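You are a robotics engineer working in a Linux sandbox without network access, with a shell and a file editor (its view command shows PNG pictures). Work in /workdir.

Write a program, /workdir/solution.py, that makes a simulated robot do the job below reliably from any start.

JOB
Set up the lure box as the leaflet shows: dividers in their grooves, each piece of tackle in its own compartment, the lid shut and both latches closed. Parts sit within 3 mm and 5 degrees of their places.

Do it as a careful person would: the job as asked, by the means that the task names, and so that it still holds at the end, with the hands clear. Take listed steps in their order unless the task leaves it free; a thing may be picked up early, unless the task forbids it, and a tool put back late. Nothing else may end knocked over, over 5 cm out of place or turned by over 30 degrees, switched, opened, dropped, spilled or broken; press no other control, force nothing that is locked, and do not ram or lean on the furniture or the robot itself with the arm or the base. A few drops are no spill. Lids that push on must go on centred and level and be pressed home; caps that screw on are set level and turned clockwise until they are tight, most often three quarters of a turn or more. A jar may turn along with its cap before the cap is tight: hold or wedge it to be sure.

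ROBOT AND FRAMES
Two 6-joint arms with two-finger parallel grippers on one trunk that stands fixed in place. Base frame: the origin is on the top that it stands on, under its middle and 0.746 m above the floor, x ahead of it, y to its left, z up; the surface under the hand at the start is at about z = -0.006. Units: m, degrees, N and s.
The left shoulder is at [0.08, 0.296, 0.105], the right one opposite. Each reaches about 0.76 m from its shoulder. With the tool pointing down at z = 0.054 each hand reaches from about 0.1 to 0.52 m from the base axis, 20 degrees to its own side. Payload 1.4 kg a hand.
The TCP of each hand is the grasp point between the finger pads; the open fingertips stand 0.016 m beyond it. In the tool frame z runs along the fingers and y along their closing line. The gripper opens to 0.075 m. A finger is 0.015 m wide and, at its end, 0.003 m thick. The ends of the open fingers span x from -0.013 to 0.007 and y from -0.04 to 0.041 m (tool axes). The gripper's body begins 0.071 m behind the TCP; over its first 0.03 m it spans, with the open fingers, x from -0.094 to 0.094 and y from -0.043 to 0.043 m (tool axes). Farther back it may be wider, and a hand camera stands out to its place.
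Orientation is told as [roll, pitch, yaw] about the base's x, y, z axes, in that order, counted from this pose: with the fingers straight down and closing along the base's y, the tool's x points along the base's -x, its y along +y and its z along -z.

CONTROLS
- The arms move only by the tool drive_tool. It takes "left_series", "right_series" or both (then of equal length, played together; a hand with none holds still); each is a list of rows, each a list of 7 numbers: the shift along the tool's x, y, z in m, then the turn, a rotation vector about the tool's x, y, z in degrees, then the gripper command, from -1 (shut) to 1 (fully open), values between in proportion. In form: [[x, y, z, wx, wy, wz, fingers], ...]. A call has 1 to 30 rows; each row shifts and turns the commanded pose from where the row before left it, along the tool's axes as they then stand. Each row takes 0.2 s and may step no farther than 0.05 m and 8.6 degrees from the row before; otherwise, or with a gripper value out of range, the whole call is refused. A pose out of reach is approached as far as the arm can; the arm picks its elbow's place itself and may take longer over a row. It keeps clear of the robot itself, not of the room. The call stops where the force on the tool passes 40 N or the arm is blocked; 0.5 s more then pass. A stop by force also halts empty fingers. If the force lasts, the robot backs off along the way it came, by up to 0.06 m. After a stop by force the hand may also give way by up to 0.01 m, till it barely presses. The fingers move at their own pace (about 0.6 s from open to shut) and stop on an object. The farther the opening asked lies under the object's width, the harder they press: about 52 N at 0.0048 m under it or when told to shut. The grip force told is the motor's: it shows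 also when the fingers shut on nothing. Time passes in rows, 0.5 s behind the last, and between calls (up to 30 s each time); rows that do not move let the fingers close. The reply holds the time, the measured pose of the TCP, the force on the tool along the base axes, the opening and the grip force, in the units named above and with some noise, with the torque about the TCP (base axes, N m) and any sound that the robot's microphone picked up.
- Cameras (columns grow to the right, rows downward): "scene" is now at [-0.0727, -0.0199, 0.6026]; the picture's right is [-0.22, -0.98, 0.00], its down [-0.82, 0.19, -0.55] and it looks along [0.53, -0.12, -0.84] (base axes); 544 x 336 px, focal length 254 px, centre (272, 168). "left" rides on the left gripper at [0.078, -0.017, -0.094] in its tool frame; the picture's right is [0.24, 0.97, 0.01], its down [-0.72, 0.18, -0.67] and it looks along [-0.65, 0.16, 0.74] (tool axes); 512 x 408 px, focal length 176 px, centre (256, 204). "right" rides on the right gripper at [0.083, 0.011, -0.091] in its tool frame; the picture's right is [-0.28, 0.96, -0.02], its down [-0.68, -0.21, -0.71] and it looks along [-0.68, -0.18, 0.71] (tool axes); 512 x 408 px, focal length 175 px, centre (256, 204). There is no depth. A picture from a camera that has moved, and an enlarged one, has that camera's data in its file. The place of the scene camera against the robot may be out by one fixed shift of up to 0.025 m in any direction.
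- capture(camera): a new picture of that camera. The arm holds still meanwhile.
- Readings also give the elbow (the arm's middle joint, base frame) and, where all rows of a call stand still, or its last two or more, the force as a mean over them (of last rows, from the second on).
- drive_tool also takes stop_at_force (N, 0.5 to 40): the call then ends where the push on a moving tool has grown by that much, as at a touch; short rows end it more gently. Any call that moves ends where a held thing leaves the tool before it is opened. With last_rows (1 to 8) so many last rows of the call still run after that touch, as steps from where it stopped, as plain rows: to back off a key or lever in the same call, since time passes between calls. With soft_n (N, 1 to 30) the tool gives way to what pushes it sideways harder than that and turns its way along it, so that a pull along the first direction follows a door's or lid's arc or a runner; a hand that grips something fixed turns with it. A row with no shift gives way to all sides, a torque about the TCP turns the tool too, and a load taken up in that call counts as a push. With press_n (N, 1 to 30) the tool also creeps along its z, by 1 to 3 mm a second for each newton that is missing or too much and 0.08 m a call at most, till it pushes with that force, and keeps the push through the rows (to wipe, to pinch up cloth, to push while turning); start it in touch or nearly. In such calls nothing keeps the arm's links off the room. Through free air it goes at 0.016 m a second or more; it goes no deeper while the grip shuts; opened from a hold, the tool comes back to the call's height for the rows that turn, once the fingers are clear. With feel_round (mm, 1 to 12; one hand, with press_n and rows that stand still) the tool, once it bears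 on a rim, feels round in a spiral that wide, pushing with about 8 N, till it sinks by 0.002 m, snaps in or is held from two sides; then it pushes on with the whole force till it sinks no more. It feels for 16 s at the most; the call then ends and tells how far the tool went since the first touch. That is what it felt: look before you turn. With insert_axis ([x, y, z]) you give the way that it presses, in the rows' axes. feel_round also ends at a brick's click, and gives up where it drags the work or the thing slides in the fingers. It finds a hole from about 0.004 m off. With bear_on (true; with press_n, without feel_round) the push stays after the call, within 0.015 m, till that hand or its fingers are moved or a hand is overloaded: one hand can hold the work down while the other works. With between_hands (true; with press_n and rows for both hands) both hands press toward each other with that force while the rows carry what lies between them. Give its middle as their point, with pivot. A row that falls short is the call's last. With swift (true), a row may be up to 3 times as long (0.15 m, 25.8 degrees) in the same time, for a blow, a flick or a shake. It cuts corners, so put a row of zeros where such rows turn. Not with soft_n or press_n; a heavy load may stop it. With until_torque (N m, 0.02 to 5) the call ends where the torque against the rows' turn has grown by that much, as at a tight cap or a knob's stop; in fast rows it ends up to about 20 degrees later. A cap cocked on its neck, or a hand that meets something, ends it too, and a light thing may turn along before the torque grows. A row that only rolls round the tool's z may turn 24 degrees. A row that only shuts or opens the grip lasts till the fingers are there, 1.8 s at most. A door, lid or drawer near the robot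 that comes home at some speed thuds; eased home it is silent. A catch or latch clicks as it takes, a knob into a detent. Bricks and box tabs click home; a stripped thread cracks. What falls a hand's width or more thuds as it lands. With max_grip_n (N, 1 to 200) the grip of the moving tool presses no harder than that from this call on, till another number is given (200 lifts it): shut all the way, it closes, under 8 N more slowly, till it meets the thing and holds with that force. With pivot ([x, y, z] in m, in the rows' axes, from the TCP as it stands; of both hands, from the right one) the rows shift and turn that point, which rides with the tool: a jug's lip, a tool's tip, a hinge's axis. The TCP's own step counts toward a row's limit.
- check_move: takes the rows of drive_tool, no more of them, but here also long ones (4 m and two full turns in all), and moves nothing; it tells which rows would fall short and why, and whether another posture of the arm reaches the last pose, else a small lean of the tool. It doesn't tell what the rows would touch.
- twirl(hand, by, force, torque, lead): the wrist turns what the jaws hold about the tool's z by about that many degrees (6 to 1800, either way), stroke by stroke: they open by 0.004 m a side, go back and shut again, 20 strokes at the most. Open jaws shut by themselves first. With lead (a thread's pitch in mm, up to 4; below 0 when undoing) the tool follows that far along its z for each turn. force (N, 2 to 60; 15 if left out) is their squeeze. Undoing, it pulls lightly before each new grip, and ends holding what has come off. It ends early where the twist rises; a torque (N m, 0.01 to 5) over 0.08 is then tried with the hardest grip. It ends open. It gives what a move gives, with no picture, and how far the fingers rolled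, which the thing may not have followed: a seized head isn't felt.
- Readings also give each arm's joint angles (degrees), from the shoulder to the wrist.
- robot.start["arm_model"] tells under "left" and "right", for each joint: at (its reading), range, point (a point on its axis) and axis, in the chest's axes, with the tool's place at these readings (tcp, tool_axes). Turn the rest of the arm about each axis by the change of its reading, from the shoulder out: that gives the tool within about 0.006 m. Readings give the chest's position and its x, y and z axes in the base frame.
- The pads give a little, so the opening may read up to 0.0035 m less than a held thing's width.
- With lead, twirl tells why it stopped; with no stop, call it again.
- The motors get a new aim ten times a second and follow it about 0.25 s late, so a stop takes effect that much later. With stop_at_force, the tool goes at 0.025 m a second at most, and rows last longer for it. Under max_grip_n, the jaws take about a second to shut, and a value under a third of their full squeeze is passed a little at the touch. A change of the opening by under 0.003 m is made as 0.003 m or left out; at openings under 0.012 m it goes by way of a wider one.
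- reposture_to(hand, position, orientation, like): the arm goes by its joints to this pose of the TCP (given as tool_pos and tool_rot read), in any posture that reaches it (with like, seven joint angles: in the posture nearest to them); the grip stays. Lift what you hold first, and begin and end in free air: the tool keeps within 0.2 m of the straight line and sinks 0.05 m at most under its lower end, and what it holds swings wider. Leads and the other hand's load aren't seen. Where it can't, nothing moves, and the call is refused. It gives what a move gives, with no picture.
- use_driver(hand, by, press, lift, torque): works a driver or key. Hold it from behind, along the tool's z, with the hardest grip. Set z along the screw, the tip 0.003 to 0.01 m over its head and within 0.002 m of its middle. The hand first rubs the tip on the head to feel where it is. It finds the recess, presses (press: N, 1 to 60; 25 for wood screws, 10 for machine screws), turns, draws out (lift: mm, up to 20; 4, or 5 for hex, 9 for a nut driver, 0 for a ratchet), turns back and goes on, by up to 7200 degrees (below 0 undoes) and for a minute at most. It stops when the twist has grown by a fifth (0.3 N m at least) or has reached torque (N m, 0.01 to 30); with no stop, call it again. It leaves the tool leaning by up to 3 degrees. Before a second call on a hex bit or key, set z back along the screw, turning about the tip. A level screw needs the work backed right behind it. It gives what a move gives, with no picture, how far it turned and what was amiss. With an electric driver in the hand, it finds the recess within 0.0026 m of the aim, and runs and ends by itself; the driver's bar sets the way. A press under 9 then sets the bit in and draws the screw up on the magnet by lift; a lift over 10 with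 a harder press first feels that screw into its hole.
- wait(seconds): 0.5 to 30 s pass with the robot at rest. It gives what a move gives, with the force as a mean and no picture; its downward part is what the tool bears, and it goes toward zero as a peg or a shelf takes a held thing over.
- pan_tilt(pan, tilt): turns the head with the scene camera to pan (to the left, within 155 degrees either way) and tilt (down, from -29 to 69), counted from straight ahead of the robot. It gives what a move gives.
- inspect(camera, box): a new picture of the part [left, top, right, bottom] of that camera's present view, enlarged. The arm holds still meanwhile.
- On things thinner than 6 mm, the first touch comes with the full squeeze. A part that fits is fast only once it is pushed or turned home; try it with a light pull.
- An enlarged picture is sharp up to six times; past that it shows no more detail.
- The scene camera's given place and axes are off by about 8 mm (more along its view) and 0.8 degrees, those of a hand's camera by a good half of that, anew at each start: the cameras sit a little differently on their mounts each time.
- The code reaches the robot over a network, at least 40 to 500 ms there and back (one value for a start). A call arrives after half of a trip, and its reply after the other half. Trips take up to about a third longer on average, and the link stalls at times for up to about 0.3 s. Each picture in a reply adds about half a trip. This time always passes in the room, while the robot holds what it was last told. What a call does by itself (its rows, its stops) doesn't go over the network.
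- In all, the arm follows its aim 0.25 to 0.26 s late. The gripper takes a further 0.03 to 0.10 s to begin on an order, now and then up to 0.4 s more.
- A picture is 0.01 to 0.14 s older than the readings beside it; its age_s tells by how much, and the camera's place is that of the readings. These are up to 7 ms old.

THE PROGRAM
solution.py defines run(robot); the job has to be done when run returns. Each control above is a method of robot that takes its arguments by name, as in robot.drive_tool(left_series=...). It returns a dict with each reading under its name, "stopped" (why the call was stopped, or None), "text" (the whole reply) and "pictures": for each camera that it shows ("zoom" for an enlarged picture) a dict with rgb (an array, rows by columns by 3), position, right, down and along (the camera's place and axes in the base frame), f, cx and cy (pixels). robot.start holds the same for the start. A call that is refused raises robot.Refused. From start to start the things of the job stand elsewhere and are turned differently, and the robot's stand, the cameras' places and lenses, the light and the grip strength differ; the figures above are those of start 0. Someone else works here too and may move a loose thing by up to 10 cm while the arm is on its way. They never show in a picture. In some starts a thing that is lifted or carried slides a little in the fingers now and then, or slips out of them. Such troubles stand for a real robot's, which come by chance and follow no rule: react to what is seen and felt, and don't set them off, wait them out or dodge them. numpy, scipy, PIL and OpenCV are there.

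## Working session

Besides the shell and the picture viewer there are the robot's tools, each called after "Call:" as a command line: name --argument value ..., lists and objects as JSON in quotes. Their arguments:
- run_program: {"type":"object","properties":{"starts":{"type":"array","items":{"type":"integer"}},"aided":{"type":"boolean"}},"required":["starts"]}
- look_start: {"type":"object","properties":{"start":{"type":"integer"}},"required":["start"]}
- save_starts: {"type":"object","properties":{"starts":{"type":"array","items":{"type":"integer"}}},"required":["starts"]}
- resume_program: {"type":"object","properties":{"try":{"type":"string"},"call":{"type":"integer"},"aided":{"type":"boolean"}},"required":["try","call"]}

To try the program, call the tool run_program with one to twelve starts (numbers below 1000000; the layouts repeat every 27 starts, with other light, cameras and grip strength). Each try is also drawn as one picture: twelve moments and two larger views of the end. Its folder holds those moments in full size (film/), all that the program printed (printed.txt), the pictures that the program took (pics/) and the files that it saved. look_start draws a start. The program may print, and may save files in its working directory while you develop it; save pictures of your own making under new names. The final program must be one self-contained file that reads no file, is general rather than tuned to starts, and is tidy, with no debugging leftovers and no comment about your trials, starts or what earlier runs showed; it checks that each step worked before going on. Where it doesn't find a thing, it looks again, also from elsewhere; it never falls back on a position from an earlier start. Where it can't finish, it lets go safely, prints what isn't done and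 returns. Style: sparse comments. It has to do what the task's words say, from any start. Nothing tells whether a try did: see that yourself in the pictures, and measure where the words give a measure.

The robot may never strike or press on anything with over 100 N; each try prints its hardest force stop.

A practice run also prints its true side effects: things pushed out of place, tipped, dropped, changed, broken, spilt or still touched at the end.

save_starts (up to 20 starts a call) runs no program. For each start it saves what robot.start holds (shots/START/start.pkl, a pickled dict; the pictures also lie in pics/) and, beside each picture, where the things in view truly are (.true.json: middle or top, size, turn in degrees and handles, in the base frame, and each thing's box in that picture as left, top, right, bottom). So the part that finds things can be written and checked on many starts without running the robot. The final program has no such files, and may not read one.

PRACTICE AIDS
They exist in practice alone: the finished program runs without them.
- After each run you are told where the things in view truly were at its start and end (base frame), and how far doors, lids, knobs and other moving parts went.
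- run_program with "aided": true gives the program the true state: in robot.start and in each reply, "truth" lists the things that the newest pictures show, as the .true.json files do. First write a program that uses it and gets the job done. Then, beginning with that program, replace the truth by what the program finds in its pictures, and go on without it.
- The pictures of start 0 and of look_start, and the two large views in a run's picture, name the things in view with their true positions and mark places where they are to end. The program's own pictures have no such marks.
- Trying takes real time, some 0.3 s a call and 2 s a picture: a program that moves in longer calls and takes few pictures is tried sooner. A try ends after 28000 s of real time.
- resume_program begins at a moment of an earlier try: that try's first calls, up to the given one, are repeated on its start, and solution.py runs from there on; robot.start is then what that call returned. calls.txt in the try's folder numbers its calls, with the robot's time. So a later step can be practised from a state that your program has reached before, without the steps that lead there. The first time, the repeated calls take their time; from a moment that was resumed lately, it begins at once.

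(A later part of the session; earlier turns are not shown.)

```bash
cd /workdir; cat dev/p8_job.py
```

```text
# ---------------------------------------------------------------- the job

class Job:
    def __init__(self, robot):
        self.rig = Rig(robot)
        self.scene, self.known, self.arms = Scene(self.rig), self.rig.known, self.rig.arms
        self.overview, self.homes, self.fitted = None, {}, {}
        self.held, self.hold, self.origin, self.offset = None, None, None, pose()

    # moving about

    def go(self, arm, goal):
        """Moves through free air to a tool pose or to joint angles."""
        q = goal if np.ndim(goal) == 1 else arm.solve(goal, -1)
        load = moved(inv(grasp(self.held, pose(), self.hold)), self.held.balls) if self.held and self.hold.arm is arm else None
        for _ in range(6):
            space = self.scene.space(arm, max(arm.width, arm.opening), load)
            if space.gaps(arm.q)[0] < 0:
                arm.glide(shifted(arm.T, 0.03 * unit(UP - arm.T[:3, 2])))
            way = None if q is None else space.route(arm.q, q, 0.028) or space.route(arm.q, q, 0.012)
            if way is None:
                break
            stopped = arm.follow(way[1:], 0.04 if load is None else 0.03, rest=3)
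            log('go', arm.side, q.round(), len(way), stopped)
            if not stopped:
                return
            if stopped != BARRED:
                raise Trouble('the %s arm was stopped: %s' % (arm.side, stopped))
        if way is None and q is not None and q is not arm.parked:
            arm.shunned.append(q)
        raise Trouble('there is no free way for the %s arm' % arm.side)

    def raise_arms(self):
        for arm in self.arms.values():
            T, turn = arm.T, rz(arm.q[0])
            lifts = [arm.solve(pose(T[:3, 3] + 0.05 * UP, turn @ ry(-a) @ turn.T @ T[:3, :3])) for a in (0, 10, 20, 30)]
            arm.follow([q for q in lifts if q is not None][:1] + [np.r_[arm.q[0], -15, 70, 70, 0, 0], arm.parked])
        return True

    def park(self, but=None):
        for arm in self.arms.values():
            if arm is not but and np.abs(arm.q - arm.parked).max() > 5:
                self.go(arm, arm.parked)

    def use(self, arm):
        self.park(but=arm)
        if not arm.calibrated:
            self.calibrate(arm)

    # looking about

    def face(self, point, turn=0.0, tilt=58.0):
        return self.rig.turn_head(deg(np.arctan2(point[1], point[0] + 0.16)) + turn, tilt)

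    def box_outline(self, scale=1.1):
        return corners(block(self.scene.B, -scale * BOX * [1, 1, 0], scale * BOX))

    def find_box(self):
        """Looks for the box with the head; once it is known, near where it was. Returns the view of it."""
        scene, views, first = self.scene, [], self.overview is None
        before = scene.B
        self.park()
        for turn in (0, -40, 40, -80, 80) if first else (0, -25, 25):
            views.append(self.rig.turn_head(turn - 15, 52) if first else self.face(before[:3, 3], turn))
            rough = scene.find_box(views, [0.25, 0, 0], 0.9) if first else scene.find_box(views, before[:3, 3], 0.2)
            if rough is None:
                continue
            view = self.face(rough[:3, 3])
            again = scene.find_box([view], rough[:3, 3], 0.35 if first else 0.2)
            T = rough if again is None else again
            self.known.reset_box(T if first or T[:3, 0] @ before[:3, 0] > 0 else T @ pose(R=rz(180)))
            near = self.rig.close_up(view, self.box_outline(1.2))
            if not first:
                self.sight_lid(near)
            if self.known.learn_box(near, scene.bands, 0.02, 0.3) > 0.3:
                view.T = self.known.camera(view)
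                return view
            self.known.reset_box(before)
        raise Trouble('the lure box is not to be seen')

    def survey(self):
        scene, views = self.scene, [self.find_box()]
        self.overview = self.rig.close_up(views[0], ring(0.5, 0) + scene.B[:3, 3], 9)
        views += [self.face(scene.B[:3, 3], 45, 55), self.face(scene.B[:3, 3], 0, 35)]
        if not scene.find_furniture(views):
            scene.find_furniture(views + [self.face(scene.B[:3, 3], -35, 40)])
        self.face(scene.B[:3, 3])
        self.calibrate(self.arms['right'])
        self.overview.T = self.known.camera(self.overview)
        self.locate(scene.tackle + ['rack'], [self.overview])
        return True

    def viewpoints(self, arm, points, count, share=0.85):
        """Joint settings from which the hand's camera sees these points."""
        rng, space, mount = np.random.default_rng(0), self.scene.space(arm, OPEN), self.known.hand_camera(arm.side)
        view, middle, found = View(self.rig.lenses[arm.side], arm.T @ mount), points.mean(0), []
        for part in arm.parts()[:6]:
            view.hide(part)
        screens = [lid_block(self.scene.B, self.scene.lid)] * (self.scene.lid > 0) + FRAME
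        for far in np.maximum(np.linspace(0.14, 0.5, 15000), 0.27):
            eye = middle + rng.uniform([-far, -far, far / 2], [far, far, far / 2 + 0.16])
            R = rot(rng.normal(size=3) * [0.45, 0.45, 0]) @ rz(rng.uniform(0, 360)) @ DOWN
            view.T = pose(eye, R @ mount[:3, :3])
            if R[2, 2] < -0.55 and view.shows(view.project(points), 5).mean() >= share:
                q = arm.solve(view.T @ inv(mount), 5)
                if q is not None and not behind(middle[None], eye, screens)[0] and space.clearance(q) > 0.035:
                    found.append(q)
            if len(found) >= (count if far < 0.28 else count / 3):
                break
        return found

    def calibrate(self, arm):
        """Looks at the box from many sides, which tells the errors of the arm's joints and of its camera."""
        options, done = self.viewpoints(arm, self.box_outline(), 60), []
        for _ in range(min(14, len(options))):
            spread = [min([norm((q - d) * [1, 1.5, 1.5, 1, 1, 0.4]) for d in done] or [-norm(q - arm.q)]) for q in options]
            q = options.pop(int(np.argmax(spread)))
            try:
                self.go(arm, q)
            except Trouble:
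                continue
            view = self.rig.close_up(self.rig.wide(arm.side), self.box_outline(1.1 if done else 1.35))
            for reach in ((0.025, 0.05), (0.015, 0.035), (0.012, 0.025), (0.008, 0.02))[min(len(done), 3)]:
                quality = self.known.learn_box(view, self.scene.bands, reach)
                log('cal', quality)
                if quality > 0.4:
                    done.append(q)
                    break
            if len(done) == 8:
                break
        if len(done) < 4:
            if arm.side == 'left':
                self.rig.able.remove(arm)
            raise Trouble('the %s hand gets no good view of the box' % arm.side)
        arm.calibrated = True

    def look_over(self):
        """A fine view of the table with the arms out of the way; the last such view while something is held."""
        if not self.held:
            self.park()
            self.overview = self.rig.close_up(self.face(self.scene.B[:3, 3]), ring(0.5, 0) + self.scene.B[:3, 3], 4)
            self.scene.refresh(self.overview)
        return self.overview

    def look_around(self, centre):
        """Views of the table from the head, then from a hand for what the head has not seen, beginning near centre."""
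        yield self.rig.close_up(self.face(centre), ring(0.17, 0) + centre, 2)
        self.park()
        P = lattice(np.arange(-0.05, 0.8, 0.04), np.arange(-0.8, 0.45, 0.04), [self.scene.z + 0.015])
        box = [block(self.scene.B, BOX * [-1, -1, 0], BOX), lid_block(self.scene.B, self.scene.lid)]
        P = P[self.scene.open_to(P, 0.015, box) & (norm(P - ARM_BASE['right'], axis=1) < 0.8)]

        def unseen(view, radius):
            return P[behind(P, view.T[:3, 3], box) | ~view.shows(view.project(P[:, None] + ring(radius, 0, 6))).all(1)]

        for turn in (-45, 40, 0):
            view = self.rig.close_up(self.face(self.scene.B[:3, 3], turn, 60), P, 4)
            yield view
            P = unseen(view, 0.03) if turn else P
        for _ in range(8):
            crowd = (norm(P[:, None] - P, axis=2) < 0.1).sum(1)
            target = P[np.argmax(np.minimum(crowd, 12) * np.exp(-norm(P - centre, axis=1) / 0.25))] if len(P) else centre
            for arm in self.rig.able:
                options = self.viewpoints(arm, ring(0.1, 0) + target, 12)
                if options:
                    self.use(arm)
                    self.go(arm, min(options, key=lambda q: norm((arm.tool(q) @ self.known.mount[arm.side])[:2, 3] - target[:2])))
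                    view = self.rig.close_up(self.rig.wide(arm.side), ring(0.25, 0) + target, 4)
                    yield view
                    P = unseen(view, 0.02)
                    break
            P = P[norm(P - target, axis=1) > 0.05]

    def locate(self, things, views=()):
        """Finds pieces of tackle, or the 'rack', anywhere on the table; first those that might pass for others."""
        scene, missing = self.scene, sorted(things, key=lambda t: getattr(t, 'mark', None) not in ('pink', 'orange'))
        last = scene.rack if missing == ['rack'] else missing[0].T
        for view in itertools.chain(views, self.look_around((scene.B if last is None else last)[:3, 3])):
            missing = [t for t in missing if not (scene.find_rack([view], scene.B[:3, 3], 0.65) if t == 'rack' else
                                                  scene.find_tackle(t, [view], scene.B[:3, 3], 0.8))]
            if not missing:
                break
        self.face(scene.B[:3, 3])
        return not missing

    def sight_box(self, view, hidden=()):
        """Follows the box, which slides easily."""
        seen, known, bands = view.without(hidden), self.known, self.scene.bands
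        known.loosen_box(0.001, 0.4)
        bumped = copy.deepcopy(known)
        bumped.loosen_box(0.006, 2.5)
        before = self.scene.B  #D
        far = bumped.learn_box(seen, bands, 0.015)
        near = known.learn_box(seen, bands, 0.004, max(0.4, far - 0.04))
        if far > 0.4 and near <= max(0.4, far - 0.04):
            known.x, known.cov = bumped.x, bumped.cov
        log('box', view.camera, near, far, local(before, self.scene.B))
        view.T = seen.T
        return max(near, far) > 0.4

    def sight_lid(self, view):
        """Tells a shut lid from an open one by the edges that fit better."""
        opened, shut = (self.known.learn_box(view, bands, 0.015, np.inf) for bands in (box_bands, shut_box_bands))
        log('lid', opened, shut)
        self.scene.lid = 0.0 if shut > opened else LID_OPEN

    # taking and placing

    def take(self, thing, hold):
        """Closes the fingers on the thing, unless a closer look shows it in its place. Returns whether they did."""
        scene, arm, boxed = self.scene, hold.arm, thing.seat is not None
        self.use(arm)
        arm.opening = opening = min(OPEN, thing.width + (0.007 if boxed else thing.slack))
        self.go(arm, shifted(grasp(thing, scene.where(thing), hold), hold.out))
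        before, failed, thing.failed = scene.where(thing), thing.failed, (*thing.failed, hold)
        self.sight(thing, arm)
        if thing.done:
            return False
        T = scene.where(thing)
        again = rated(thing, T, hold, grip_space(scene, thing, arm, boxed), boxed)
        log('take', thing.name, hold.merit, arm.side, hold[2:5], again and again.merit, 'moved', local(before, T), check(self, thing, T))
        if apart(before, T) > 0.015:
            thing.failed = failed
        if again is None or again.merit < min(hold.merit - 2, 6) or apart(before, T) > 0.015:
            raise Trouble('the %s is not where it was' % thing.name)
        G = grasp(thing, T, hold)
        stopped = arm.glide(shifted(G, 0.85 * hold.out), G, step=0.008)
        miss = np.inf if stopped or apart(arm.T, G) > 0.009 else arm.settle(G, 0.001, 3)
        if miss < 0.005:
            arm.set_fingers(0, thing.squeeze)
        log('gripped', stopped, miss, arm.width * 1000, self.rig.reply[arm.side + '_wrist_force'])
        if not arm.has(thing):
            arm.set_fingers(opening)
            arm.glide(shifted(G, hold.out))
            raise Trouble('the fingers did not get hold of the %s' % thing.name)
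        self.offset, thing.failed = offset_in(arm.T, G), ()
        return True

    def sight(self, thing, arm):
        """Measures a thing below the hand."""
        scene, T, wide = self.scene, self.scene.where(thing), self.rig.wide(arm.side)
        if thing.slot is not None:
            scene.refresh(wide)
            if not scene.sight_rack([wide]):
                self.locate(['rack'], [wide])
                raise Trouble('the dividers are not where they were')
            return
        if isinstance(thing, Handle):
            if not self.sight_box(wide):
                self.find_box()
            return
        if thing.seat is not None:
            self.sight_box(wide)
            if not self.sight_seat(thing, wide):
                self.recover(thing, T)
                raise Trouble('the %s is not where it was' % thing.name)
            return
        scene.refresh(wide, but=thing)
        near = self.rig.close_up(wide, moved(T, thing.balls + [0, 0, 0, 0.02]))
        seen, quality = scene.fit_on_table(thing, [near], T)
        log('sight', quality)
        if quality < thing.good and (scene.find_tackle(thing, [near], T[:3, 3], 0.04, quality) or
                                     scene.find_tackle(thing, [wide], T[:3, 3], 0.15, quality + 0.1)):
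            return
        if quality > thing.fair:
            thing.T = seen
        else:
            self.locate([thing])
            raise Trouble('the %s is not where it was' % thing.name)

    def lift(self, thing, hold):
        G = grasp(thing, self.scene.where(thing), hold)
        self.held, self.hold, self.origin = thing, hold, self.scene.where(thing)
        thing.T = thing.seat = thing.slot = None
        hold.arm.glide(shifted(G, hold.out))
        self.keep(thing, hold.arm)

    def keep(self, thing, arm):
        """Makes sure that the thing is still in the hand."""
        if arm.width < 0.0006:
            log('LOST', thing.name, arm.width, self.rig.reply['text'][-300:])
            self.held = None
            self.recover(thing, pose(arm.T[:3, 3] * [1, 1, 0] + self.scene.z * UP))
            raise Trouble('the %s slipped from the fingers' % thing.name)

    def put_aside(self, thing, hold):
        """Sets the held thing down on the table, to be taken anew."""
        scene, boxed = self.scene, self.scene.in_box(self.origin)
        _, legs, stop = stopover(scene, thing, *self.ends(thing), scene.free_spots(self.overview)) if boxed else (0, [[hold]], self.origin)
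        if legs:
            self.set_down(thing, legs[0][-1], stop)

    def recover(self, thing, T):
        thing.T, thing.seat = T, None
        if isinstance(thing, Divider) or not self.locate([thing]):
            thing.T = None

    def bring(self, thing, hold, T):
< truncated lines 301-352 >
... 0.007)
        arm.glide(shifted(arm.T, 0.8 * hold.out), rest=2)

    def tool_for(self, thing, hold, T):
        """The tool's pose that has the held thing at T."""
        return grasp(thing, T, hold) @ inv(self.offset)

    def set_down(self, thing, hold, T):
        self.bring(thing, hold, T)
        hold.arm.glide(shifted(self.tool_for(thing, hold, T), -0.0005 * UP), step=0.005)
        self.let_go(thing, hold)
        thing.T = T

    def lower(self, arm, P):
        """Comes down to just above the pose P. Returns whether nothing was in the way."""
        arm.settle(shifted(P, 0.044 * UP), 0.0006, 6)
        log('hover', gap(P, arm.T)[:3] @ self.scene.B[:3, :3] * 1000)
        for height, step in ((0.031, 0.004), (0.014, 0.006), (0.003, 0.004)):
            goal = shifted(P, height * UP)
            stopped = arm.glide(goal, step=step)
            log('down', height, stopped, gap(goal, arm.T)[:3] @ self.scene.B[:3, :3] * 1000, self.rig.reply[arm.side + '_wrist_force'])
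            if not stopped and 0.003 < gap(goal, arm.T)[2] < 0.006:
                arm.settle(goal, 0.002, 1)
            if stopped or gap(goal, arm.T)[2] > 0.0035:
                return False
        return True

    def leave(self, thing, hold, P):
        """Sets the thing on the box's floor at the tool pose P, lets go and checks how it sits."""
        arm = hold.arm
        if isinstance(thing, Divider):
            for depth in (0.006, 0.012, 0.02):
                stopped = arm.glide(shifted(P, -depth * UP), step=0.004)
                log('home', gap(P, arm.T)[:3] @ self.scene.B[:3, :3] * 1000, self.rig.reply[arm.side + '_wrist_force'])
                if stopped or gap(P, arm.T)[2] < 0.0018:
                    break
            arm.glide(P, step=0.003)
        else:
            arm.settle(shifted(P, 0.0015 * UP), 0.0007, 7)
        log('set', gap(P, arm.T)[:3] @ self.scene.B[:3, :3] * 1000)
        self.let_go(thing, hold)
        thing.seat = thing.place
        self.sight(thing, arm)

    def set_in(self, thing, hold):
        """Lowers the held thing into its place in the box."""
        scene, arm = self.scene, hold.arm
        nudges = [[0, 0.0015], [0, -0.0015], [0.0012, 0], [-0.0012, 0], [0, 0.003], [0, -0.003]] * isinstance(thing, Divider)
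        for nudge in [[0, 0], [0, 0]] + nudges:
            if norm(gap(arm.T, shifted(grasp(thing, scene.B @ thing.place, hold), hold.out))[:3]) > 0.012:
                self.bring(thing, hold, scene.B @ thing.place)
            if self.sight_held(thing, hold):
                P = self.tool_for(thing, hold, scene.B @ pose([*nudge, 0]) @ thing.place)
                if self.lower(arm, P) and arm.has(thing):
                    return self.leave(thing, hold, P)
                arm.glide(shifted(P, hold.out), rest=2)
                self.keep(thing, arm)
        if not nudges:
            self.put_aside(thing, hold)
        raise Trouble('the %s does not go into its place' % thing.name)

    def move_on(self, thing, legs, stop):
        """Takes the thing to its place in the box, or to a stop on the table."""
        _, first, last = legs[0]
        if self.held is not thing:
            if not self.take(thing, first):
                return
            if stop is None and thing in self.scene.tackle and thing.seat is not None and apart(thing.seat, thing.place) < 0.012:
                P = self.tool_for(thing, first, self.scene.B @ thing.place)
                first.arm.glide(shifted(P, 0.004 * UP), step=0.004)
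                return self.leave(thing, first, P)
            self.lift(thing, first)
        if stop is None:
            self.set_in(thing, last)
        else:
            self.set_down(thing, last, stop)

    def ends(self, thing):
        """The holds on a thing where it is, and those at its place."""
        scene = self.scene
        firsts = [self.hold] if self.held is thing else holds(scene, thing, scene.where(thing), thing.seat is not None)
        return firsts, holds(scene, thing, scene.B @ thing.place, True)

    def slide(self, body, goals, worth, spared=None):
        """Slides the box or the rack over the table, first clearing its way. Returns whether a slide was to be had."""
        scene, view = self.scene, self.look_over()
        movable = [t for t in scene.tackle if t is not spared and t.T is not None and top(holds(scene, t, t.T, False)) > 3]
        plan = best_slide(scene, body, goals, worth, view, movable)
        if plan is None:
            log('NO SLIDE', body)
            return False
        log('SLIDE', body, plan.merit, local(scene.pose_of(body), plan.goal), plan.hold[2:5], plan.hold.merit, [t.name for t in plan.in_the_way])
        self.homes.setdefault(body, scene.pose_of(body))
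        lane = [around(moved(T, OUTLINES[body])) for T in between(scene.pose_of(body), plan.goal, 4)]
        for thing in plan.in_the_way:
            _, legs, stop = stopover(scene, thing, *self.ends(thing), scene.free_spots(view, lane))
            if not legs:
                raise Trouble('the %s is in the way of the %s' % (thing.name, body))
            self.move_on(thing, legs, stop)
        handle, hold, arm = plan.handle, plan.hold, plan.hold.arm
        self.take(handle, hold)
        grip = inv(scene.pose_of(body)) @ grasp(handle, scene.where(handle), hold)
        arm.glide(*[T @ grip for T in between(scene.pose_of(body), plan.goal, 12)[1:]], step=0.005, rest=2)
        log('slid', local(plan.goal @ grip, arm.T), self.rig.reply[arm.side + '_wrist_force'])
        T = arm.T @ inv(grip)
        T = pose([*T[:2, 3], scene.z], rz(yaw_of(T)))
        if body == 'box':
            self.known.move_box(T)
            self.known.loosen_box(0.005, 3)
        else:
            scene.rack = T
        self.let_go(handle, hold)
        self.sight(handle, arm)
        log('after', local(plan.goal, scene.pose_of(body)))
        return True

    def begin(self, stroke, styles, opening, skip):
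        """Brings an arm to the start of a stroke. Returns the arm and the stroke's poses."""
        found = strokes(self.scene, stroke, styles, opening, skip)
        if not found:
            raise Trouble('no arm reaches it')
        _, arm, style = found[0]
        log('stroke', stroke.__name__, found[0].merit, arm.side, style)
        self.use(arm)
        arm.opening = opening
        for _ in range(3):
            self.go(arm, stroke(self.scene.B, *style)[0])
            if not self.sight_box(self.rig.wide(arm.side)):
                self.find_box()
            poses = stroke(self.scene.B, *style)
            if norm(gap(arm.T, poses[0])[:3]) < 0.012:
                return arm, poses
        raise Trouble('the box does not stay put')

    # the steps

    def fit_divider(self, groove):
        scene, d = self.scene, self.fitted.get(groove)
        if d is None or d.slot is not None:
            if scene.rack is None and not self.locate(['rack']):
                raise Trouble('the dividers are not to be seen')
            place = pose([*groove, FLOOR])
            lasts = holds(scene, Divider(0), scene.B @ place, True)
            d = max(scene.racked, key=lambda d: top(pairs(d, holds(scene, d, scene.where(d), False), lasts)))
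            self.fitted[groove], d.place = d, place
        return self.stow(d)

    def stow(self, thing):
        """Brings a thing one step nearer to its place. Returns whether it is there."""
        scene = self.scene
        if thing.done:
            return True
        if self.held is not thing and scene.where(thing) is None and not self.locate([thing]):
            raise Trouble('the %s is not to be seen' % thing.name)
        firsts, lasts = self.ends(thing)
        legs, stop = pairs(thing, firsts, lasts), None
        merit = top(legs)
        log('plan', thing.name, top(firsts), top(lasts), merit)
        if merit < 5 and thing in scene.tackle and firsts and lasts:
            staged = stopover(scene, thing, firsts, lasts, scene.free_spots(self.look_over()))
            log('stopover', staged[0], staged[1] and staged[2][:3, 3])
            if staged[0] > merit + 2.5:
                merit, legs, stop = staged
        if merit < (2 if thing.slot is None else 6) and not self.held and self.make_room(thing, firsts, lasts, merit):
            return False
        if not legs:
            raise Trouble('the %s is out of reach' % thing.name)
        self.move_on(thing, legs, stop)
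        return thing.done

    def make_room(self, thing, firsts, lasts, merit):
        """Slides the rack or the box so that the thing and its place come within reach."""
        scene = self.scene
        body = 'rack' if thing.slot is not None and top(firsts) < top(lasts) else 'box'
        if body == 'rack':
            def ease(there):
                return min(top(pairs(d, holds(there, d, there.where(d), False), lasts)) for d in {scene.racked[0], scene.racked[-1]})
        else:
            upright = list(itertools.product(self.rig.able, TILTS[:3], [0]))
            boxed = thing.seat is not None
            styles = upright if boxed else styles_of(holds(scene.supposing(body, pose([9, 9, scene.z])), thing, scene.where(thing), False), 5)

            def ease(there):
                first = top(styles and holds(there, thing, there.where(thing), boxed, styles))
                return min(first, top(first > 0 and holds(there, thing, there.B @ thing.place, True, upright)))

        def worth(there):
            gained = ease(there)
            return gained if gained > max(merit, 0) + 3 else -np.inf

        turns = range(-45, 46, 15) if body == 'rack' else (-20, 0, 20)
        return self.slide(body, poses_around(scene.pose_of(body), 0.15, 0.025, turns), worth, thing)

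    def put_back(self, body):
        """Slides the box or the rack back to about where it stood; the box so that its latches can be reached."""
        scene, worth = self.scene, latch_room if body == 'box' else lambda there: 10
        home = self.homes.get(body, scene.pose_of(body))

        def near(T, shift, turn):
            return norm(gap(T, home)[:2]) < shift and abs(gap(T, home)[5]) < rad(turn)

        back = near(scene.pose_of(body), 0.04, 23)
        if back and worth(scene) > 2:
            return True
        goals = [(cost, T) for cost, T in poses_around(home, 0.028, 0.014, (-16, 0, 16)) if near(T, 0.032, 20)]
        if self.slide(body, goals, worth):
            return False
        if not back:
            raise Trouble('the way back is not free')
        return True

    def check_seats(self, things):
        """Looks at these things in the box once more, from above, and mends what has shifted."""
        scene, arm = self.scene, self.arms['right']
        self.use(arm)
        points = apply(scene.B, lattice(np.linspace(-0.13, 0.13, 6), [-0.07, 0, 0.07], [0.025]))
        self.go(arm, min(self.viewpoints(arm, points, 40, 1.0) or [arm.q],
                         key=lambda q: norm((arm.tool(q) @ self.known.mount[arm.side])[:3, 3] - scene.B[:3, 3] - 0.27 * UP)))
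        wide = self.rig.wide(arm.side)
        if not self.sight_box(wide):
            self.find_box()
            return False
        for thing in things:
            thing.done = self.sight_seat(thing, wide, 0.0022) and thing.done
        for thing in things:
            self.persist(self.stow, thing)
        return True

    def shut_lid(self):
        scene = self.scene
        arm, poses = self.begin(lid_stroke, lid_styles(), CAGE, ['lid', *LATCHES])
        arm.glide(*poses[1:], step=0.008, rest=5)
        view = self.rig.wide(arm.side)
        self.known.loosen_box(0.004, 1.5)
        self.sight_lid(view)
        if scene.lid or not self.sight_box(view):
            self.find_box()
        return scene.lid == 0

    def close_latch(self, x, presses):
        scene = self.scene
        if scene.latches[x] > 14:
            arm, poses = self.begin(latch_stroke, latch_styles(x), 0, ['lid', x])
            arm.glide(poses[1], step=0.006)
            arm.settle(poses[1], 0.001, 2)
            arm.glide(*poses[2:], step=0.004)
        else:
            arm, poses = self.begin(pinch_stroke, latch_styles(x, (21, 16, 11, 6, 2), (0, 180)), PINCH, ['lid', x])
            self.pinch(arm, *poses, next(presses))
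        wide = self.rig.wide(arm.side)
        if not self.sight_box(wide):
            wide = self.find_box()
        near = self.rig.close_up(wide, [[*apply(scene.B, [x, -0.098, 0.035]), 0.04]])
        return scene.sight_latch(x, near) and scene.latches[x] < 4

    def pinch(self, arm, above, on_lid, press):
        """Bears on the lid with one finger, so that the box stays put, and snaps the latch home with the other."""
        out = gap(on_lid, above)[:3]
        arm.glide(shifted(on_lid, 0.17 * out), step=0.005)
        arm.settle(shifted(on_lid, 0.11 * out), 0.001, 2)
        arm.press(on_lid, [0, np.sign(on_lid[:3, 1] @ self.scene.B[:3, 1]) * PINCH / 2, TIP], -press * UP)
        log('press', press, local(on_lid, arm.T), self.rig.reply[arm.side + '_wrist_force'])
        self.rig.sounds.clear()
        for opening in np.arange(PINCH - 0.008, 0.02, -0.004):
            arm.set_fingers(opening, 45)
            log('pinch', arm.width, self.rig.reply[arm.side + '_grip_force'], self.rig.reply[arm.side + '_wrist_force'])
            if any('click' in sound for sound in self.rig.sounds):
                break
        here = arm.T
        arm.press(here, UP, np.zeros(3))
        arm.glide(shifted(here, out - 0.003 * self.scene.B[:3, 1]), step=0.005)

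    def persist(self, step, *arguments, tries=12):
        """Repeats a step till it reports success."""
        for _ in range(tries):
            try:
                if step(*arguments):
                    return
                trouble = Trouble('it did not come right in %d tries' % tries)
            except Trouble as error:
                log('TROUBLE', error)
                trouble = error
        raise trouble

    def withdraw(self):
        """Returns what is still held to where it was taken from, and moves the hands clear."""
        if self.held:
            self.set_down(self.held, self.hold, self.origin)
        self.park()
        return True

    def steps(self):
        yield 'raise the arms', self.raise_arms
        yield 'find the box and the parts', self.survey
        for k, groove in enumerate(GROOVES, 1):
            yield 'fit divider %d' % k, self.fit_divider, groove
        yield 'check the dividers', self.check_seats, self.scene.dividers
        for thing in self.scene.tackle:
            yield 'stow the ' + thing.name, self.stow, thing
        yield 'put the box back', self.put_back, 'box'
        yield 'put the divider block back', self.put_back, 'rack'
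        yield 'check the tackle', self.check_seats, self.scene.tackle
        yield 'shut the lid', self.shut_lid
        for side, x in zip(('left', 'right'), LATCHES):
            yield 'close the %s latch' % side, self.close_latch, x, itertools.chain((18, 25), itertools.repeat(31))
```

```bash
cd /workdir; sed -n 298,356p dev/p8_job.py; cat dev/p9_run.py; cat dev/sh.sh; cat dev/st.py
```

```text
            thing.T = None

    def bring(self, thing, hold, T):
        """Carries the held thing to just above the pose T."""
        try:
            self.go(hold.arm, shifted(grasp(thing, T, hold), hold.out))
        finally:
            self.keep(thing, hold.arm)

    def sight_held(self, thing, hold):
        """Measures the box, and how the thing above it sits in the fingers. Returns whether the box was there."""
        arm, G = hold.arm, grasp(thing, pose(), hold)
        before = arm.T @ self.offset @ inv(G)
        near, load = moved(before, thing.balls + [0, 0, 0, 0.015]), [thing.solid(before)]
        wide = self.rig.wide(arm.side)
        if not self.sight_box(wide, load):
            self.find_box()
            return False
        views = [self.rig.close_up(wide, near), self.rig.close_up(self.rig.wide('scene'), np.vstack([near[:, :3], self.box_outline()]), 2)]
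        if not self.sight_box(views[1], load):
            views.pop()
        if isinstance(thing, Divider):
            sigma = [0.0006, 0.004, 0.002, 0.03, 0.012, 0.01]
        else:
            sigma = [0.002, 0.002, 0.0015] + ([0, 0, 0] if thing.alike else [0, 0.05, 0.05])
        T, quality = self.scene.outline(thing, views, before, sigma)
        if quality < thing.good:
            slid = [self.scene.outline(thing, views, shifted(before, arm.T[:3, :3] @ [x, 0, z]), sigma)
                    for x in (-0.014, -0.007, 0, 0.007, 0.014) for z in (0, 0.006)]
            T, quality = max([(T, quality)] + [(S, q - 0.04) for S, q in slid], key=lambda fit: fit[1])
        log('held', quality, local(before, T), check(self, thing, T))
        if quality > thing.fair:
            self.offset = inv(arm.T) @ T @ G
        return True

    def sight_seat(self, thing, wide, within=0.0017):
        """Measures a thing in the box."""
        scene = self.scene
        near = self.rig.close_up(wide, moved(scene.where(thing), thing.balls + [0, 0, 0, 0.015]))
        if isinstance(thing, Divider):
            sigma = [0.001, 0.0005, 0.002, 0.01, 0.01, 0.02]
        else:
            sigma = [0.003, 0.004, 0, 0, 0, 0.08 * (not thing.alike)]
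        T, quality = max((scene.outline(thing, [near], scene.where(thing) @ pose(R=rz(turn)), sigma) for turn in (0, 180)[:2 - thing.alike]),
                         key=lambda fit: fit[1])
        log('seat', thing.name, quality, local(scene.B @ thing.place, T), check(self, thing, T))
        if quality > thing.fair:
            thing.seat = inv(scene.B) @ T
            miss = gap(thing.place, thing.seat)
            thing.done = norm(miss[:2]) < within and miss[2] < within + 0.0008 and norm(miss[3:]) < rad(3)
        return quality > thing.fair

    def let_go(self, thing, hold):
        arm, self.held = hold.arm, None
        arm.set_fingers(thing.width + 0.007)
        arm.glide(shifted(arm.T, 0.8 * hold.out), rest=2)

    def tool_for(self, thing, hold, T):
        """The tool's pose that has the held thing at T."""


def run(robot):
    job = Job(robot)

    def attempt(name, *step):
        log('==', name)
        try:
            job.persist(*step)
        except (Trouble, robot.Refused) as trouble:
            log('FAILED', name, trouble)
            print('Could not %s: %s.' % (name, trouble))
            return False
        return True

    JOB.append(job)  #D
    steps = job.steps()
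    for name, *step in steps:
        if not attempt(name, *step) and step[0] != job.put_back:
            print('Not done: %s.' % '; '.join([name] + [later[0] for later in steps]))
            break
    attempt('move the hands clear', job.withdraw)
#!/bin/sh
# sh.sh run from to [exclude]
awk -v a=$2 -v b=$3 '$1>=a && $1<=b' /workdir/runs/$1/out.txt | grep -v " go \| box \| cal ${4:+\|$4}" | awk '{$2="";print}' | sed 's/ \+/ /g; s/est-truth/E/; s/crankbait/bait/; s/\[ /[/g; s/ \]/]/g; s/-0\. /0 /g; s/\b0\. /0 /g; s/ yaw 0.0//; s/ tilt 0$//; s/ None//' | cut -c1-160
"""short digest of runs: per step the calls used and the troubles; at the end the true errors"""
import sys,re,glob
from lib import *
TARGET={'divider':GROOVES,'bobber':[(-.1105,-ROW),(-.022,-ROW)],'split shot tub':[(-.066,-ROW)],'swivel tub':[(.022,-ROW)],'spool':[(.0885,-ROW)],'crankbait':[(k*PITCH+.0015,ROW-.001) for k in(-2,0,2)]}
for d in sorted(sum((glob.glob('/workdir/runs/%s*'%a) for a in sys.argv[1:]),[])):
    run=d.split('/')[-1]; lines=open(d+'/out.txt').read().split('\n'); o=[]; last=None
    for l in lines:
        w=l.split(' ',3)
        if len(w)<4 or not w[0].isdigit(): continue
        if w[2]=='==':
            step=''.join(x[0] for x in w[3].replace('the ','').split()[-2:]); n0=int(w[0]); plans=0; shown=False
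        e=None
        if w[2]=='plan':
            plans+=1
            if plans==4: e='many'
        if w[2] in('TROUBLE','FAILED','LOST','STOPPED','SLIDE','NO','SHORT','Traceback','HEARD','SLIP','NOTE'): e=(w[2][0] if w[2] in('TROUBLE','HEARD') else w[2])+':'+w[3].replace('the ','')[-30:]*(w[2] in('TROUBLE','HEARD','STOPPED','NOTE'))+w[3][:5]*(w[2]=='SLIDE')
        if e and e!=last: o.append(('' if shown else '| %s@%s '%(step,w[0]))+e); shown=True
        elif e: o[-1]+='+'
        last=e or last
    print(run[4:].replace('start',''),lines[-2].split(' ')[0],' '.join(o)[:700])
```

```bash
cd /workdir; cat dev/p6_scene.py
```

```text
# ---------------------------------------------------------------- the things of the job

GROOVES = [(k * PITCH, -ROW) for k in (-2, -1, 0, 1)] + [(k * PITCH, ROW) for k in (-1, 1)]
SLOT_SHAPE = Shape(corners(block(pose([0, 0, RACK[2]]), [-0.0022, -RACK[1], -0.0001], [0.0022, RACK[1], 0])))
RACK_PARTS = [(Shape(corners(block(pose(), RACK * [-1, -1, 0], RACK)), 'wood'), pose())] + [(SLOT_SHAPE, pose([x, 0, 0])) for x in SLOTS]


def lid_frame(B, angle):
    return B @ pose([0, 0.087, BOX[2]], rx(-angle))


def lid_block(B, angle):
    return block(lid_frame(B, angle), [-BOX[0], -LID, -0.001], [BOX[0], 0, 0.005])


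def tab_block(B, angle):
    return block(lid_frame(B, angle), [-0.03, -0.184, -0.001], [0.03, 0, 0.005])


def latch_frame(B, x, angle):
    return B @ pose([x, -0.088, 0.022], rx(angle))


def disc(radius, bottom, top, tint=None, n=40, at=pose()):
    return Shape(apply(at, np.vstack([ring(radius, bottom, n), ring(radius, top, n)])), tint)


class Part:
    """A thing to grip. It is at T on the table, at seat in the box or at slot in the rack; place is the seat it is to have.

    It is gripped at the height grip with the force squeeze; where it is alike, it may be let go in any of its yaws.
    An outline counts as its own from the quality fair on, and beyond doubt from good on.
    """

    T, seat, slot, place, done = None, None, None, None, False
    squeeze, slack, leans, alike, fair, good, failed = 15, 0.014, (0,), True, 0.25, 0.35, ()


class Divider(Part):
    name, width, slack, grip, squeeze, yaws = 'divider', 0.003, 0.02, 0.028, 200, (90, 270)
    points = np.vstack([lattice([-0.0015, 0.0015], [-0.0395, 0.0395], [0.004, 0.035]),
                        lattice([-0.0006, 0.0006], [-0.0375, 0.0375], [0, 0.039])])
    shapes, racked_shape = [Shape(points, 'light')], Shape(points)
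    balls = np.c_[lattice([0], np.linspace(-0.036, 0.036, 7), [0.003, 0.02, 0.036]), np.full(21, 0.003)]

    def __init__(self, x):
        self.slot, self.measured = pose([x, 0, SLOT_FLOOR]), False

    def solid(self, T):
        return block(T, DIVIDER * [-1, -1, 0], DIVIDER)


class Round(Part):
    yaws, turns, anchor = range(0, 360, 15), 1, (0, 0)

    def __init__(self, name, colour, x, radius, level):
        self.name, self.mark, self.level, self.place = name, colour, level, pose([x, -ROW, FLOOR])
        self.balls = np.vstack([np.c_[ring(self.width / 2 - 0.008, z, 8), np.full(8, 0.008)] for z in (0.008, self.height - 0.008)])
        self.score = round_score(colour, radius, level)

    def solid(self, T):
        return drum(T, self.width / 2, 0, self.height)


class Bobber(Round):
    width, height, grip, leans = 0.031, 0.034, 0.014, (0, -20, 20)

    def __init__(self, colour, x):
        super().__init__(colour + ' bobber', colour, x, 0.015, 0.015)
        rings = [ring(0.0155 * np.cos(a), 0.014 + 0.0155 * np.sin(a), 32) for a in rad(np.arange(-64, 90, 12))]
        self.shapes = [Shape(np.vstack(rings[4:]), colour), Shape(np.vstack(rings)), disc(0.003, 0.0339, 0.034)]


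class Tub(Round):
    width, height, grip = 0.032, 0.028, 0.021

    def __init__(self, name, colour, x):
        super().__init__(name + ' tub', colour, x, 0.016, 0.025)
        self.shapes = [disc(0.016, 0.0205, 0.0277, colour)]


class Spool(Round):
    width, height, grip = 0.056, 0.018, 0.011

    def __init__(self, x):
        super().__init__('leader spool', 'pink', x, 0.0215, 0.018)
        self.shapes = [disc(0.0215, 0.0179, 0.018, 'pink'), disc(0.028, 0.016, 0.018)]


class Bait(Part):
    width, height, grip, level, yaws, turns, alike, leans = 0.019, 0.018, 0.009, 0.01, (0, 180), 16, False, (0, -15, 15)
    fair, good = 0.17, 0.27
    profile = np.array([[-31.3, -29.5, -25, -19.5, -14.4, -5, 5, 15, 25, 31, 34],
                        [1.5, 3.8, 6.2, 7.9, 8.9, 9.7, 9.2, 7.8, 5.4, 3.3, 1.5]]).T / 1000
    points = np.vstack([np.c_[np.full(20, x), ring(wide, 0, 20)[:, :2] * [1, 0.94] + [0, 0.009]] for x, wide in profile])
    lip = Shape(corners(block(pose([-0.0265, -0.0055, 0.009], rz(220)), [0, -0.0006, -0.0055], [0.0125, 0.0006, 0.0055])))
    eye = [disc(radius, 0, 0.0001, tint, n, pose([-0.0225, 0.0028, 0.0152], rx(-22) @ ry(-15)))
           for radius, tint, n in ((0.0015, 'dark', 16), (0.0029, None, 12))]
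    eyelets = [disc(0.002, 0.009, 0.0091, None, 10, pose([x, y, 0])) for x, y in ((-0.0335, 0), (0.0358, 0), (-0.0035, -0.0113))]
    balls = beads([-0.028, 0, 0.009, 0.009], [0.026, 0, 0.009, 0.009], 5)

    def __init__(self, colour, x):
        self.name, self.place, self.score = colour + ' crankbait', pose([x + 0.0022, ROW + 0.0005, FLOOR]), bait_score(colour)
        if colour == 'white':
            self.mark, self.anchor, body = 'red', (-0.024, 0), [Shape(self.points), Shape(self.points[:100], 'warm')]
        else:
            self.mark, self.anchor, body = colour, (0, 0), [Shape(self.points, 'cool' if colour == 'blue' else 'warm')]
        self.shapes = body + [self.lip] + self.eye + self.eyelets

    def solid(self, T):
        return block(T, [-0.037, -0.013, 0], [0.035, 0.01, self.height], 0.008)


class Handle(Part):
    """A place where the box or the rack is gripped to slide it."""

    yaws, squeeze, alike = (0, 180), 200, False

    def __init__(self, name, width, grip, seat=None, slot=None):
        self.name, self.width, self.grip, self.seat, self.slot = name, width, grip, seat, slot


def fence(*points):
    """Balls along the lines through these points."""
    return np.vstack([beads([*a, 0.003], [*b, 0.003], int(norm(np.subtract(a, b)) / 0.015) + 2) for a, b in zip(points, points[1:])])


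HANDLES = {'rack': [Handle('rack', 2 * RACK[1], 0.01, slot=pose([x, 0, 0])) for x in (0, -0.034, 0.034, -0.068, 0.068, -0.09, 0.09)],
           'box': [Handle('box', WALL, 0.041, seat=pose([x, y, 0], rz(a)))
                   for x, y, a in [(x, 0, 0) for x in (-0.022, 0.022, -0.066, 0.066, -0.11, 0.11)] +
                   [(x, y, 90) for x in (-0.1335, 0.1335) for y in (-0.03, 0.03)]]}
OUTLINES = {'rack': fence(*[(0.1 * i, 0.045 * j, 0.01) for i, j in ((1, 1), (1, -1), (-1, -1), (-1, 1), (1, 1))]),
            'box': np.vstack([fence((0, -0.085, 0.02), (0.057, -0.115, 0.02), (0.093, -0.115, 0.02), (0.133, -0.085, 0.02),
                                    (0.133, 0.087, 0.02), (0, 0.087, 0.02)) * [side, 1, 1, 1] for side in (1, -1)] +
                             [fence((0.133, 0.09, 0.045), (0.133, 0.2, 0.177), (-0.133, 0.2, 0.177), (-0.133, 0.09, 0.045))])}


def tackle_list():
    """The tackle in the leaflet's order."""
    return [Bobber('red', -0.1105), Tub('split shot', 'blue', -0.066), Bobber('yellow', -0.022), Tub('swivel', 'purple', 0.022),
            Spool(0.0885), Bait('orange', -2 * PITCH), Bait('blue', 0), Bait('white', 2 * PITCH)]


class Scene:
    """Where everything is."""

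    def __init__(self, rig):
        self.rig, self.tackle, self.dividers = rig, tackle_list(), [Divider(x) for x in SLOTS]
        self.lid, self.latches, self.rack, self.furniture = LID_OPEN, {x: LATCH_OPEN for x in LATCHES}, None, []
        self.supposed_box = None

    @property
    def B(self):
        return self.rig.known.box() if self.supposed_box is None else self.supposed_box

    @property
    def z(self):
        return self.B[2, 3]

    @property
    def bands(self):
        return box_bands if self.lid else shut_box_bands

    @property
    def racked(self):
        return [d for d in self.dividers if d.slot is not None]

    def where(self, thing):
        if thing.slot is not None:
            return None if self.rack is None else self.rack @ thing.slot
        return thing.T if thing.seat is None else self.B @ thing.seat

    def pose_of(self, body):
        return self.B if body == 'box' else self.rack

    def supposing(self, body, T):
        """The scene as it would be with the 'box' or the 'rack' at T."""
        scene = copy.copy(self)
        scene.supposed_box, scene.rack = (T, self.rack) if body == 'box' else (None, T)
        return scene

    def blocks(self, skip=()):
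        B, (x, y, z) = self.B, BOX
        out = self.furniture + [block(B, [-x, c - WALL / 2, 0], [x, c + WALL / 2, z]) for c in (WALL / 2 - y, 0, y - WALL / 2)]
        out += [block(B, [c - WALL / 2, -y, 0], [c + WALL / 2, y, z]) for c in (WALL / 2 - x, x - WALL / 2)]
        if 'ribs' not in skip:
            out += [block(B, [k * PITCH - 0.0036, a, 0], [k * PITCH + 0.0036, b, 0.043]) for k in range(-2, 3)
                    for a, b in ((-y, -0.079), (-0.0045, 0.0045), (0.079, y))]
        if 'lid' not in skip:
            out += [lid_block(B, self.lid), tab_block(B, self.lid)]
        out += [block(latch_frame(B, c, angle), [-0.018, -0.008, -0.003], [0.018, 0.007, 0.031])
                for c, angle in self.latches.items() if c not in skip]
        if self.rack is not None and 'rack' not in skip:
            out.append(block(self.rack, RACK * [-1, -1, 0], RACK))
        return out + [t.solid(self.where(t)) for t in self.dividers + self.tackle if t not in skip and self.where(t) is not None]

    def space(self, arm, width, load=None, skip=(), dip=0.0, planning=False):
        """The arm's free space. For planning, the other arm counts as parked."""
        others = [around(part) for part in arm.other.parts(arm.other.parked if planning else None)]
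        return Space(arm, self.blocks(skip) + others, self.z, width, load, dip)

    def open_to(self, P, margin=0.0, also=()):
        return Solids(self.furniture + FRAME + list(also)).distances(P).min(0) > margin

    def in_box(self, T):
        return (np.abs(inv(self.B) @ T)[:2, 3] < BOX[:2]).all()

    def mask(self, view, also=()):
        """The view with the box, the furniture and these solids hidden."""
        latches = [block(latch_frame(self.B, x, a), [-0.02, -0.009, -0.004], [0.02, 0.008, 0.033]) for x, a in self.latches.items()]
        view.veil = lid_block(self.B, self.lid)
        return view.without(self.furniture + latches + [block(self.B, BOX * [-1, -1, 0], BOX)] + list(also))

    def screens(self, views, T, skip):
        """The solids that may stand between the cameras and a thing at T."""
        blocks = self.blocks(['lid', 'ribs', *skip])
        sight = np.vstack([np.linspace(T[:3, 3], view.T[:3, 3], 20) for view in views])
        return list(itertools.compress(blocks, Solids(blocks).distances(sight).min(1) < 0.06))

    def find_box(self, views, centre, reach):
        """The box's rough pose. A short search also allows for the tackle in it and for a shut lid."""
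        look, least = ('green', 0.75) if reach > 0.3 else ('dusky', 0.5)
        starts = seeds(views, look, self.z + 0.025, lambda P: norm(P - centre, axis=1) < reach, 150)
        T, score = spot(views, box_score(look), starts, self.z, 16, 0.13, spread=0.02)
        log('rough box', score)
        return T if score > least else None

    def find_furniture(self, views):
        def near(P):
            return norm(P - self.B[:3, 3], axis=1) < 0.75

        self.furniture = []
        wall, score = spot(views, wall_score, seeds(views, 'olive', self.z, near, 200), self.z, 24, 0.5, spread=0.03)
        if score > 0.1 and (apply(inv(wall), [self.B[:3, 3], *ARM_BASE.values()])[:, 1] < -0.05).all():
            self.furniture.append(block(wall, [-2, 0, 0], [2, 1, 2]))
        starts = seeds(views, 'busy', self.z + 0.044, lambda P: near(P) & self.open_to(P), 900)
        leaflet, score = spot(views, leaflet_score, starts, self.z, 18, 0.2, (-0.106, 0.026), 0.015)
        if score > 0.55:
            wide, high = LEAFLET_SIZE
            self.furniture += [block(leaflet @ LEAFLET, [-wide - 0.005, -0.003, 0], [wide + 0.005, 0.01, high + 0.005]),
                               block(leaflet, [-wide, 0.09, 0], [wide, 0.2, 0.15])]
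        return score > 0.55

    def find_rack(self, views, centre, reach):
        """Looks for the block with the dividers. Returns whether it was found."""
        views = [self.mask(view) for view in views]
        starts = seeds(views, 'slats', self.z + 0.03, lambda P: norm(P - centre, axis=1) < reach, 600)
        T, _ = spot(views, rack_score, starts, self.z, 12, 0.1, spread=0.015)
        if T is None:
            return False
        starts = apply(T, lattice(np.linspace(-0.03, 0.03, 21), [-0.01, 0, 0.01], [0]))
        T, _ = spot(views, slots_score, starts, self.z, 60, 0.08, spread=0.003)
        if self.rack is not None and T[:3, 0] @ self.rack[:3, 0] < 0:
            T = T @ pose(R=rz(180))
        return self.sight_rack(views, T) and self.sight_rack(views, self.rack)

    def sight_rack(self, views, guess=None):
        """Measures the block, and how the dividers stand in its slots. It is easily taken to be one slot off."""
        fits = []
        for k, x in itertools.product((0, -1, 1), (0, -0.005, 0.005)):
            T = (self.rack if guess is None else guess) @ pose([k * (SLOTS[1] - SLOTS[0]) + x, 0, 0])
            T, quality = match(views, RACK_PARTS, T, [0.004, 0.006, 0, 0, 0, 0.03], [d.solid(T @ d.slot) for d in self.racked])
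            fits.append((quality - 0.045 * abs(k) * (guess is None), T, k))
        quality, T, k = max(fits, key=lambda fit: fit[0])
        log('rack', T[:3, 3], yaw_of(T), quality, k)
        if quality < 0.2:
            return False
        self.rack = T
        if k or guess is not None:
            for d, seen in zip(self.racked, sorted((Divider(x) for x in SLOTS), key=lambda d: -self.sight_slot(d, views))):
                d.slot, d.measured = seen.slot, seen.measured
        else:
            for d in self.racked:
                self.sight_slot(d, views)
        return True

    def sight_slot(self, d, views):
        before, pivot = self.where(d), 0.006 * UP
        slant = max(abs(unit(apply(inv(before), view.T[:3, 3]))[0]) for view in views)
        if d.measured and not 0.15 < slant < 0.6:
            return 1.0
        screens = self.screens(views, before, [other for other in self.racked if abs(other.slot[0, 3] - d.slot[0, 3]) < 0.01])
        starts = itertools.product([0] if d.measured else [0, -0.016, 0.016], [-4, 4])
        T, quality = max((match(views, [(d.racked_shape, pose())], before @ pose(pivot + [0, y, 0], ry(lean)) @ pose(-pivot),
                                [0.0005, 0.006, 0.0005, 0, 0.05, 0.006], screens, pivot) for y, lean in starts), key=lambda fit: fit[1])
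        if quality > d.fair:
            d.slot, d.measured = d.slot @ pose([0, (inv(before) @ T)[1, 3], 0]), slant > 0.15
        return quality

    def find_tackle(self, thing, views, centre, reach, least=0.0):
        """Looks for one piece of tackle on the table. Returns whether it was found."""
        others = [t.solid(t.T) for t in self.tackle if t is not thing and t.T is not None]
        views = [self.mask(view, others) for view in views]
        starts = seeds(views, thing.mark, self.z + thing.level, lambda P: norm(P - centre, axis=1) < reach)
        T, score = spot(views, thing.score, starts, self.z, thing.turns, 0.03, thing.anchor, 0.004)
        if score < 0.55:
            return False
        T, quality = self.fit_on_table(thing, views, T)
        log('found', thing.name, T[:3, 3], yaw_of(T), score, quality)
        if quality < max(least, thing.fair):
            return False
        thing.T = T
        return True

    def fit_on_table(self, thing, views, T):
        guesses, sigma = [T] if thing.alike else [T, T @ pose(R=rz(180))], [0.003, 0.003, 0.0003, 0, 0, 0.12 * (not thing.alike)]
        return max((self.outline(thing, views, T, sigma) for T in guesses), key=lambda fit: fit[1])

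    def outline(self, thing, views, T, sigma):
        return match(views, [(shape, pose()) for shape in thing.shapes], T, sigma, self.screens(views, T, [thing]), thing.grip * UP)

    def refresh(self, view, but=None):
        """Notes the tackle that has been moved, as far as this view tells."""
        for thing in self.tackle:
            if thing is not but and thing.T is not None:
                score = thing.score(lambda name, points, unseen=0.0: gather([view], name, apply(thing.T, points)[None], unseen))
                before = thing.T
                if score[0] < 0.4 and self.find_tackle(thing, [view], before[:3, 3], 0.13) and norm(gap(before, thing.T)[:3]) < 0.015:
                    thing.T = before

    def free_spots(self, view, reserved=()):
        """Bare places on the table, each with its distance to the nearest thing."""
        P = lattice(np.arange(0.1, 0.6, 0.02), np.arange(-0.7, 0.4, 0.02), [self.z])
        patch = np.vstack([ring(0.02, 0, 6), ring(0.04, 0), ring(0.055, 0, 24)])
        bare = gather([self.mask(view)], 'plain', P[:, None] + patch).min(1) > 0.3
        room = Solids(self.blocks() + FRAME + [block(self.B, BOX * [-1, -1, 0], BOX + [0, 0.11, 0]), *reserved]).distances(P).min(0)
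        return P[bare & (room > 0.05)], room[bare & (room > 0.05)]

    def sight_latch(self, x, view):
        """Measures a latch's angle by its orange outline."""
        orange, scores = (layer(view, 'orange') - 0.4) * (view.hidden == 0), []
        for angle in range(int(LATCH_OPEN) + 1):
            mask, T = np.zeros_like(view.hidden), latch_frame(self.B, x, angle)
            for lo, hi in (([-0.018, -0.0035, 0.002], [0.018, -0.0005, 0.03]), ([-0.018, -0.009, 0.0275], [0.018, 0.0065, 0.031])):
                view.paint(mask, corners(block(T, lo, hi)))
            scores.append(orange[mask > 0].sum() / (np.count_nonzero(mask) + 50))
        log('latch', x, np.argmax(scores), max(scores))
        if max(scores) > 0.1:
            self.latches[x] = float(np.argmax(scores))
        return max(scores) > 0.1
```

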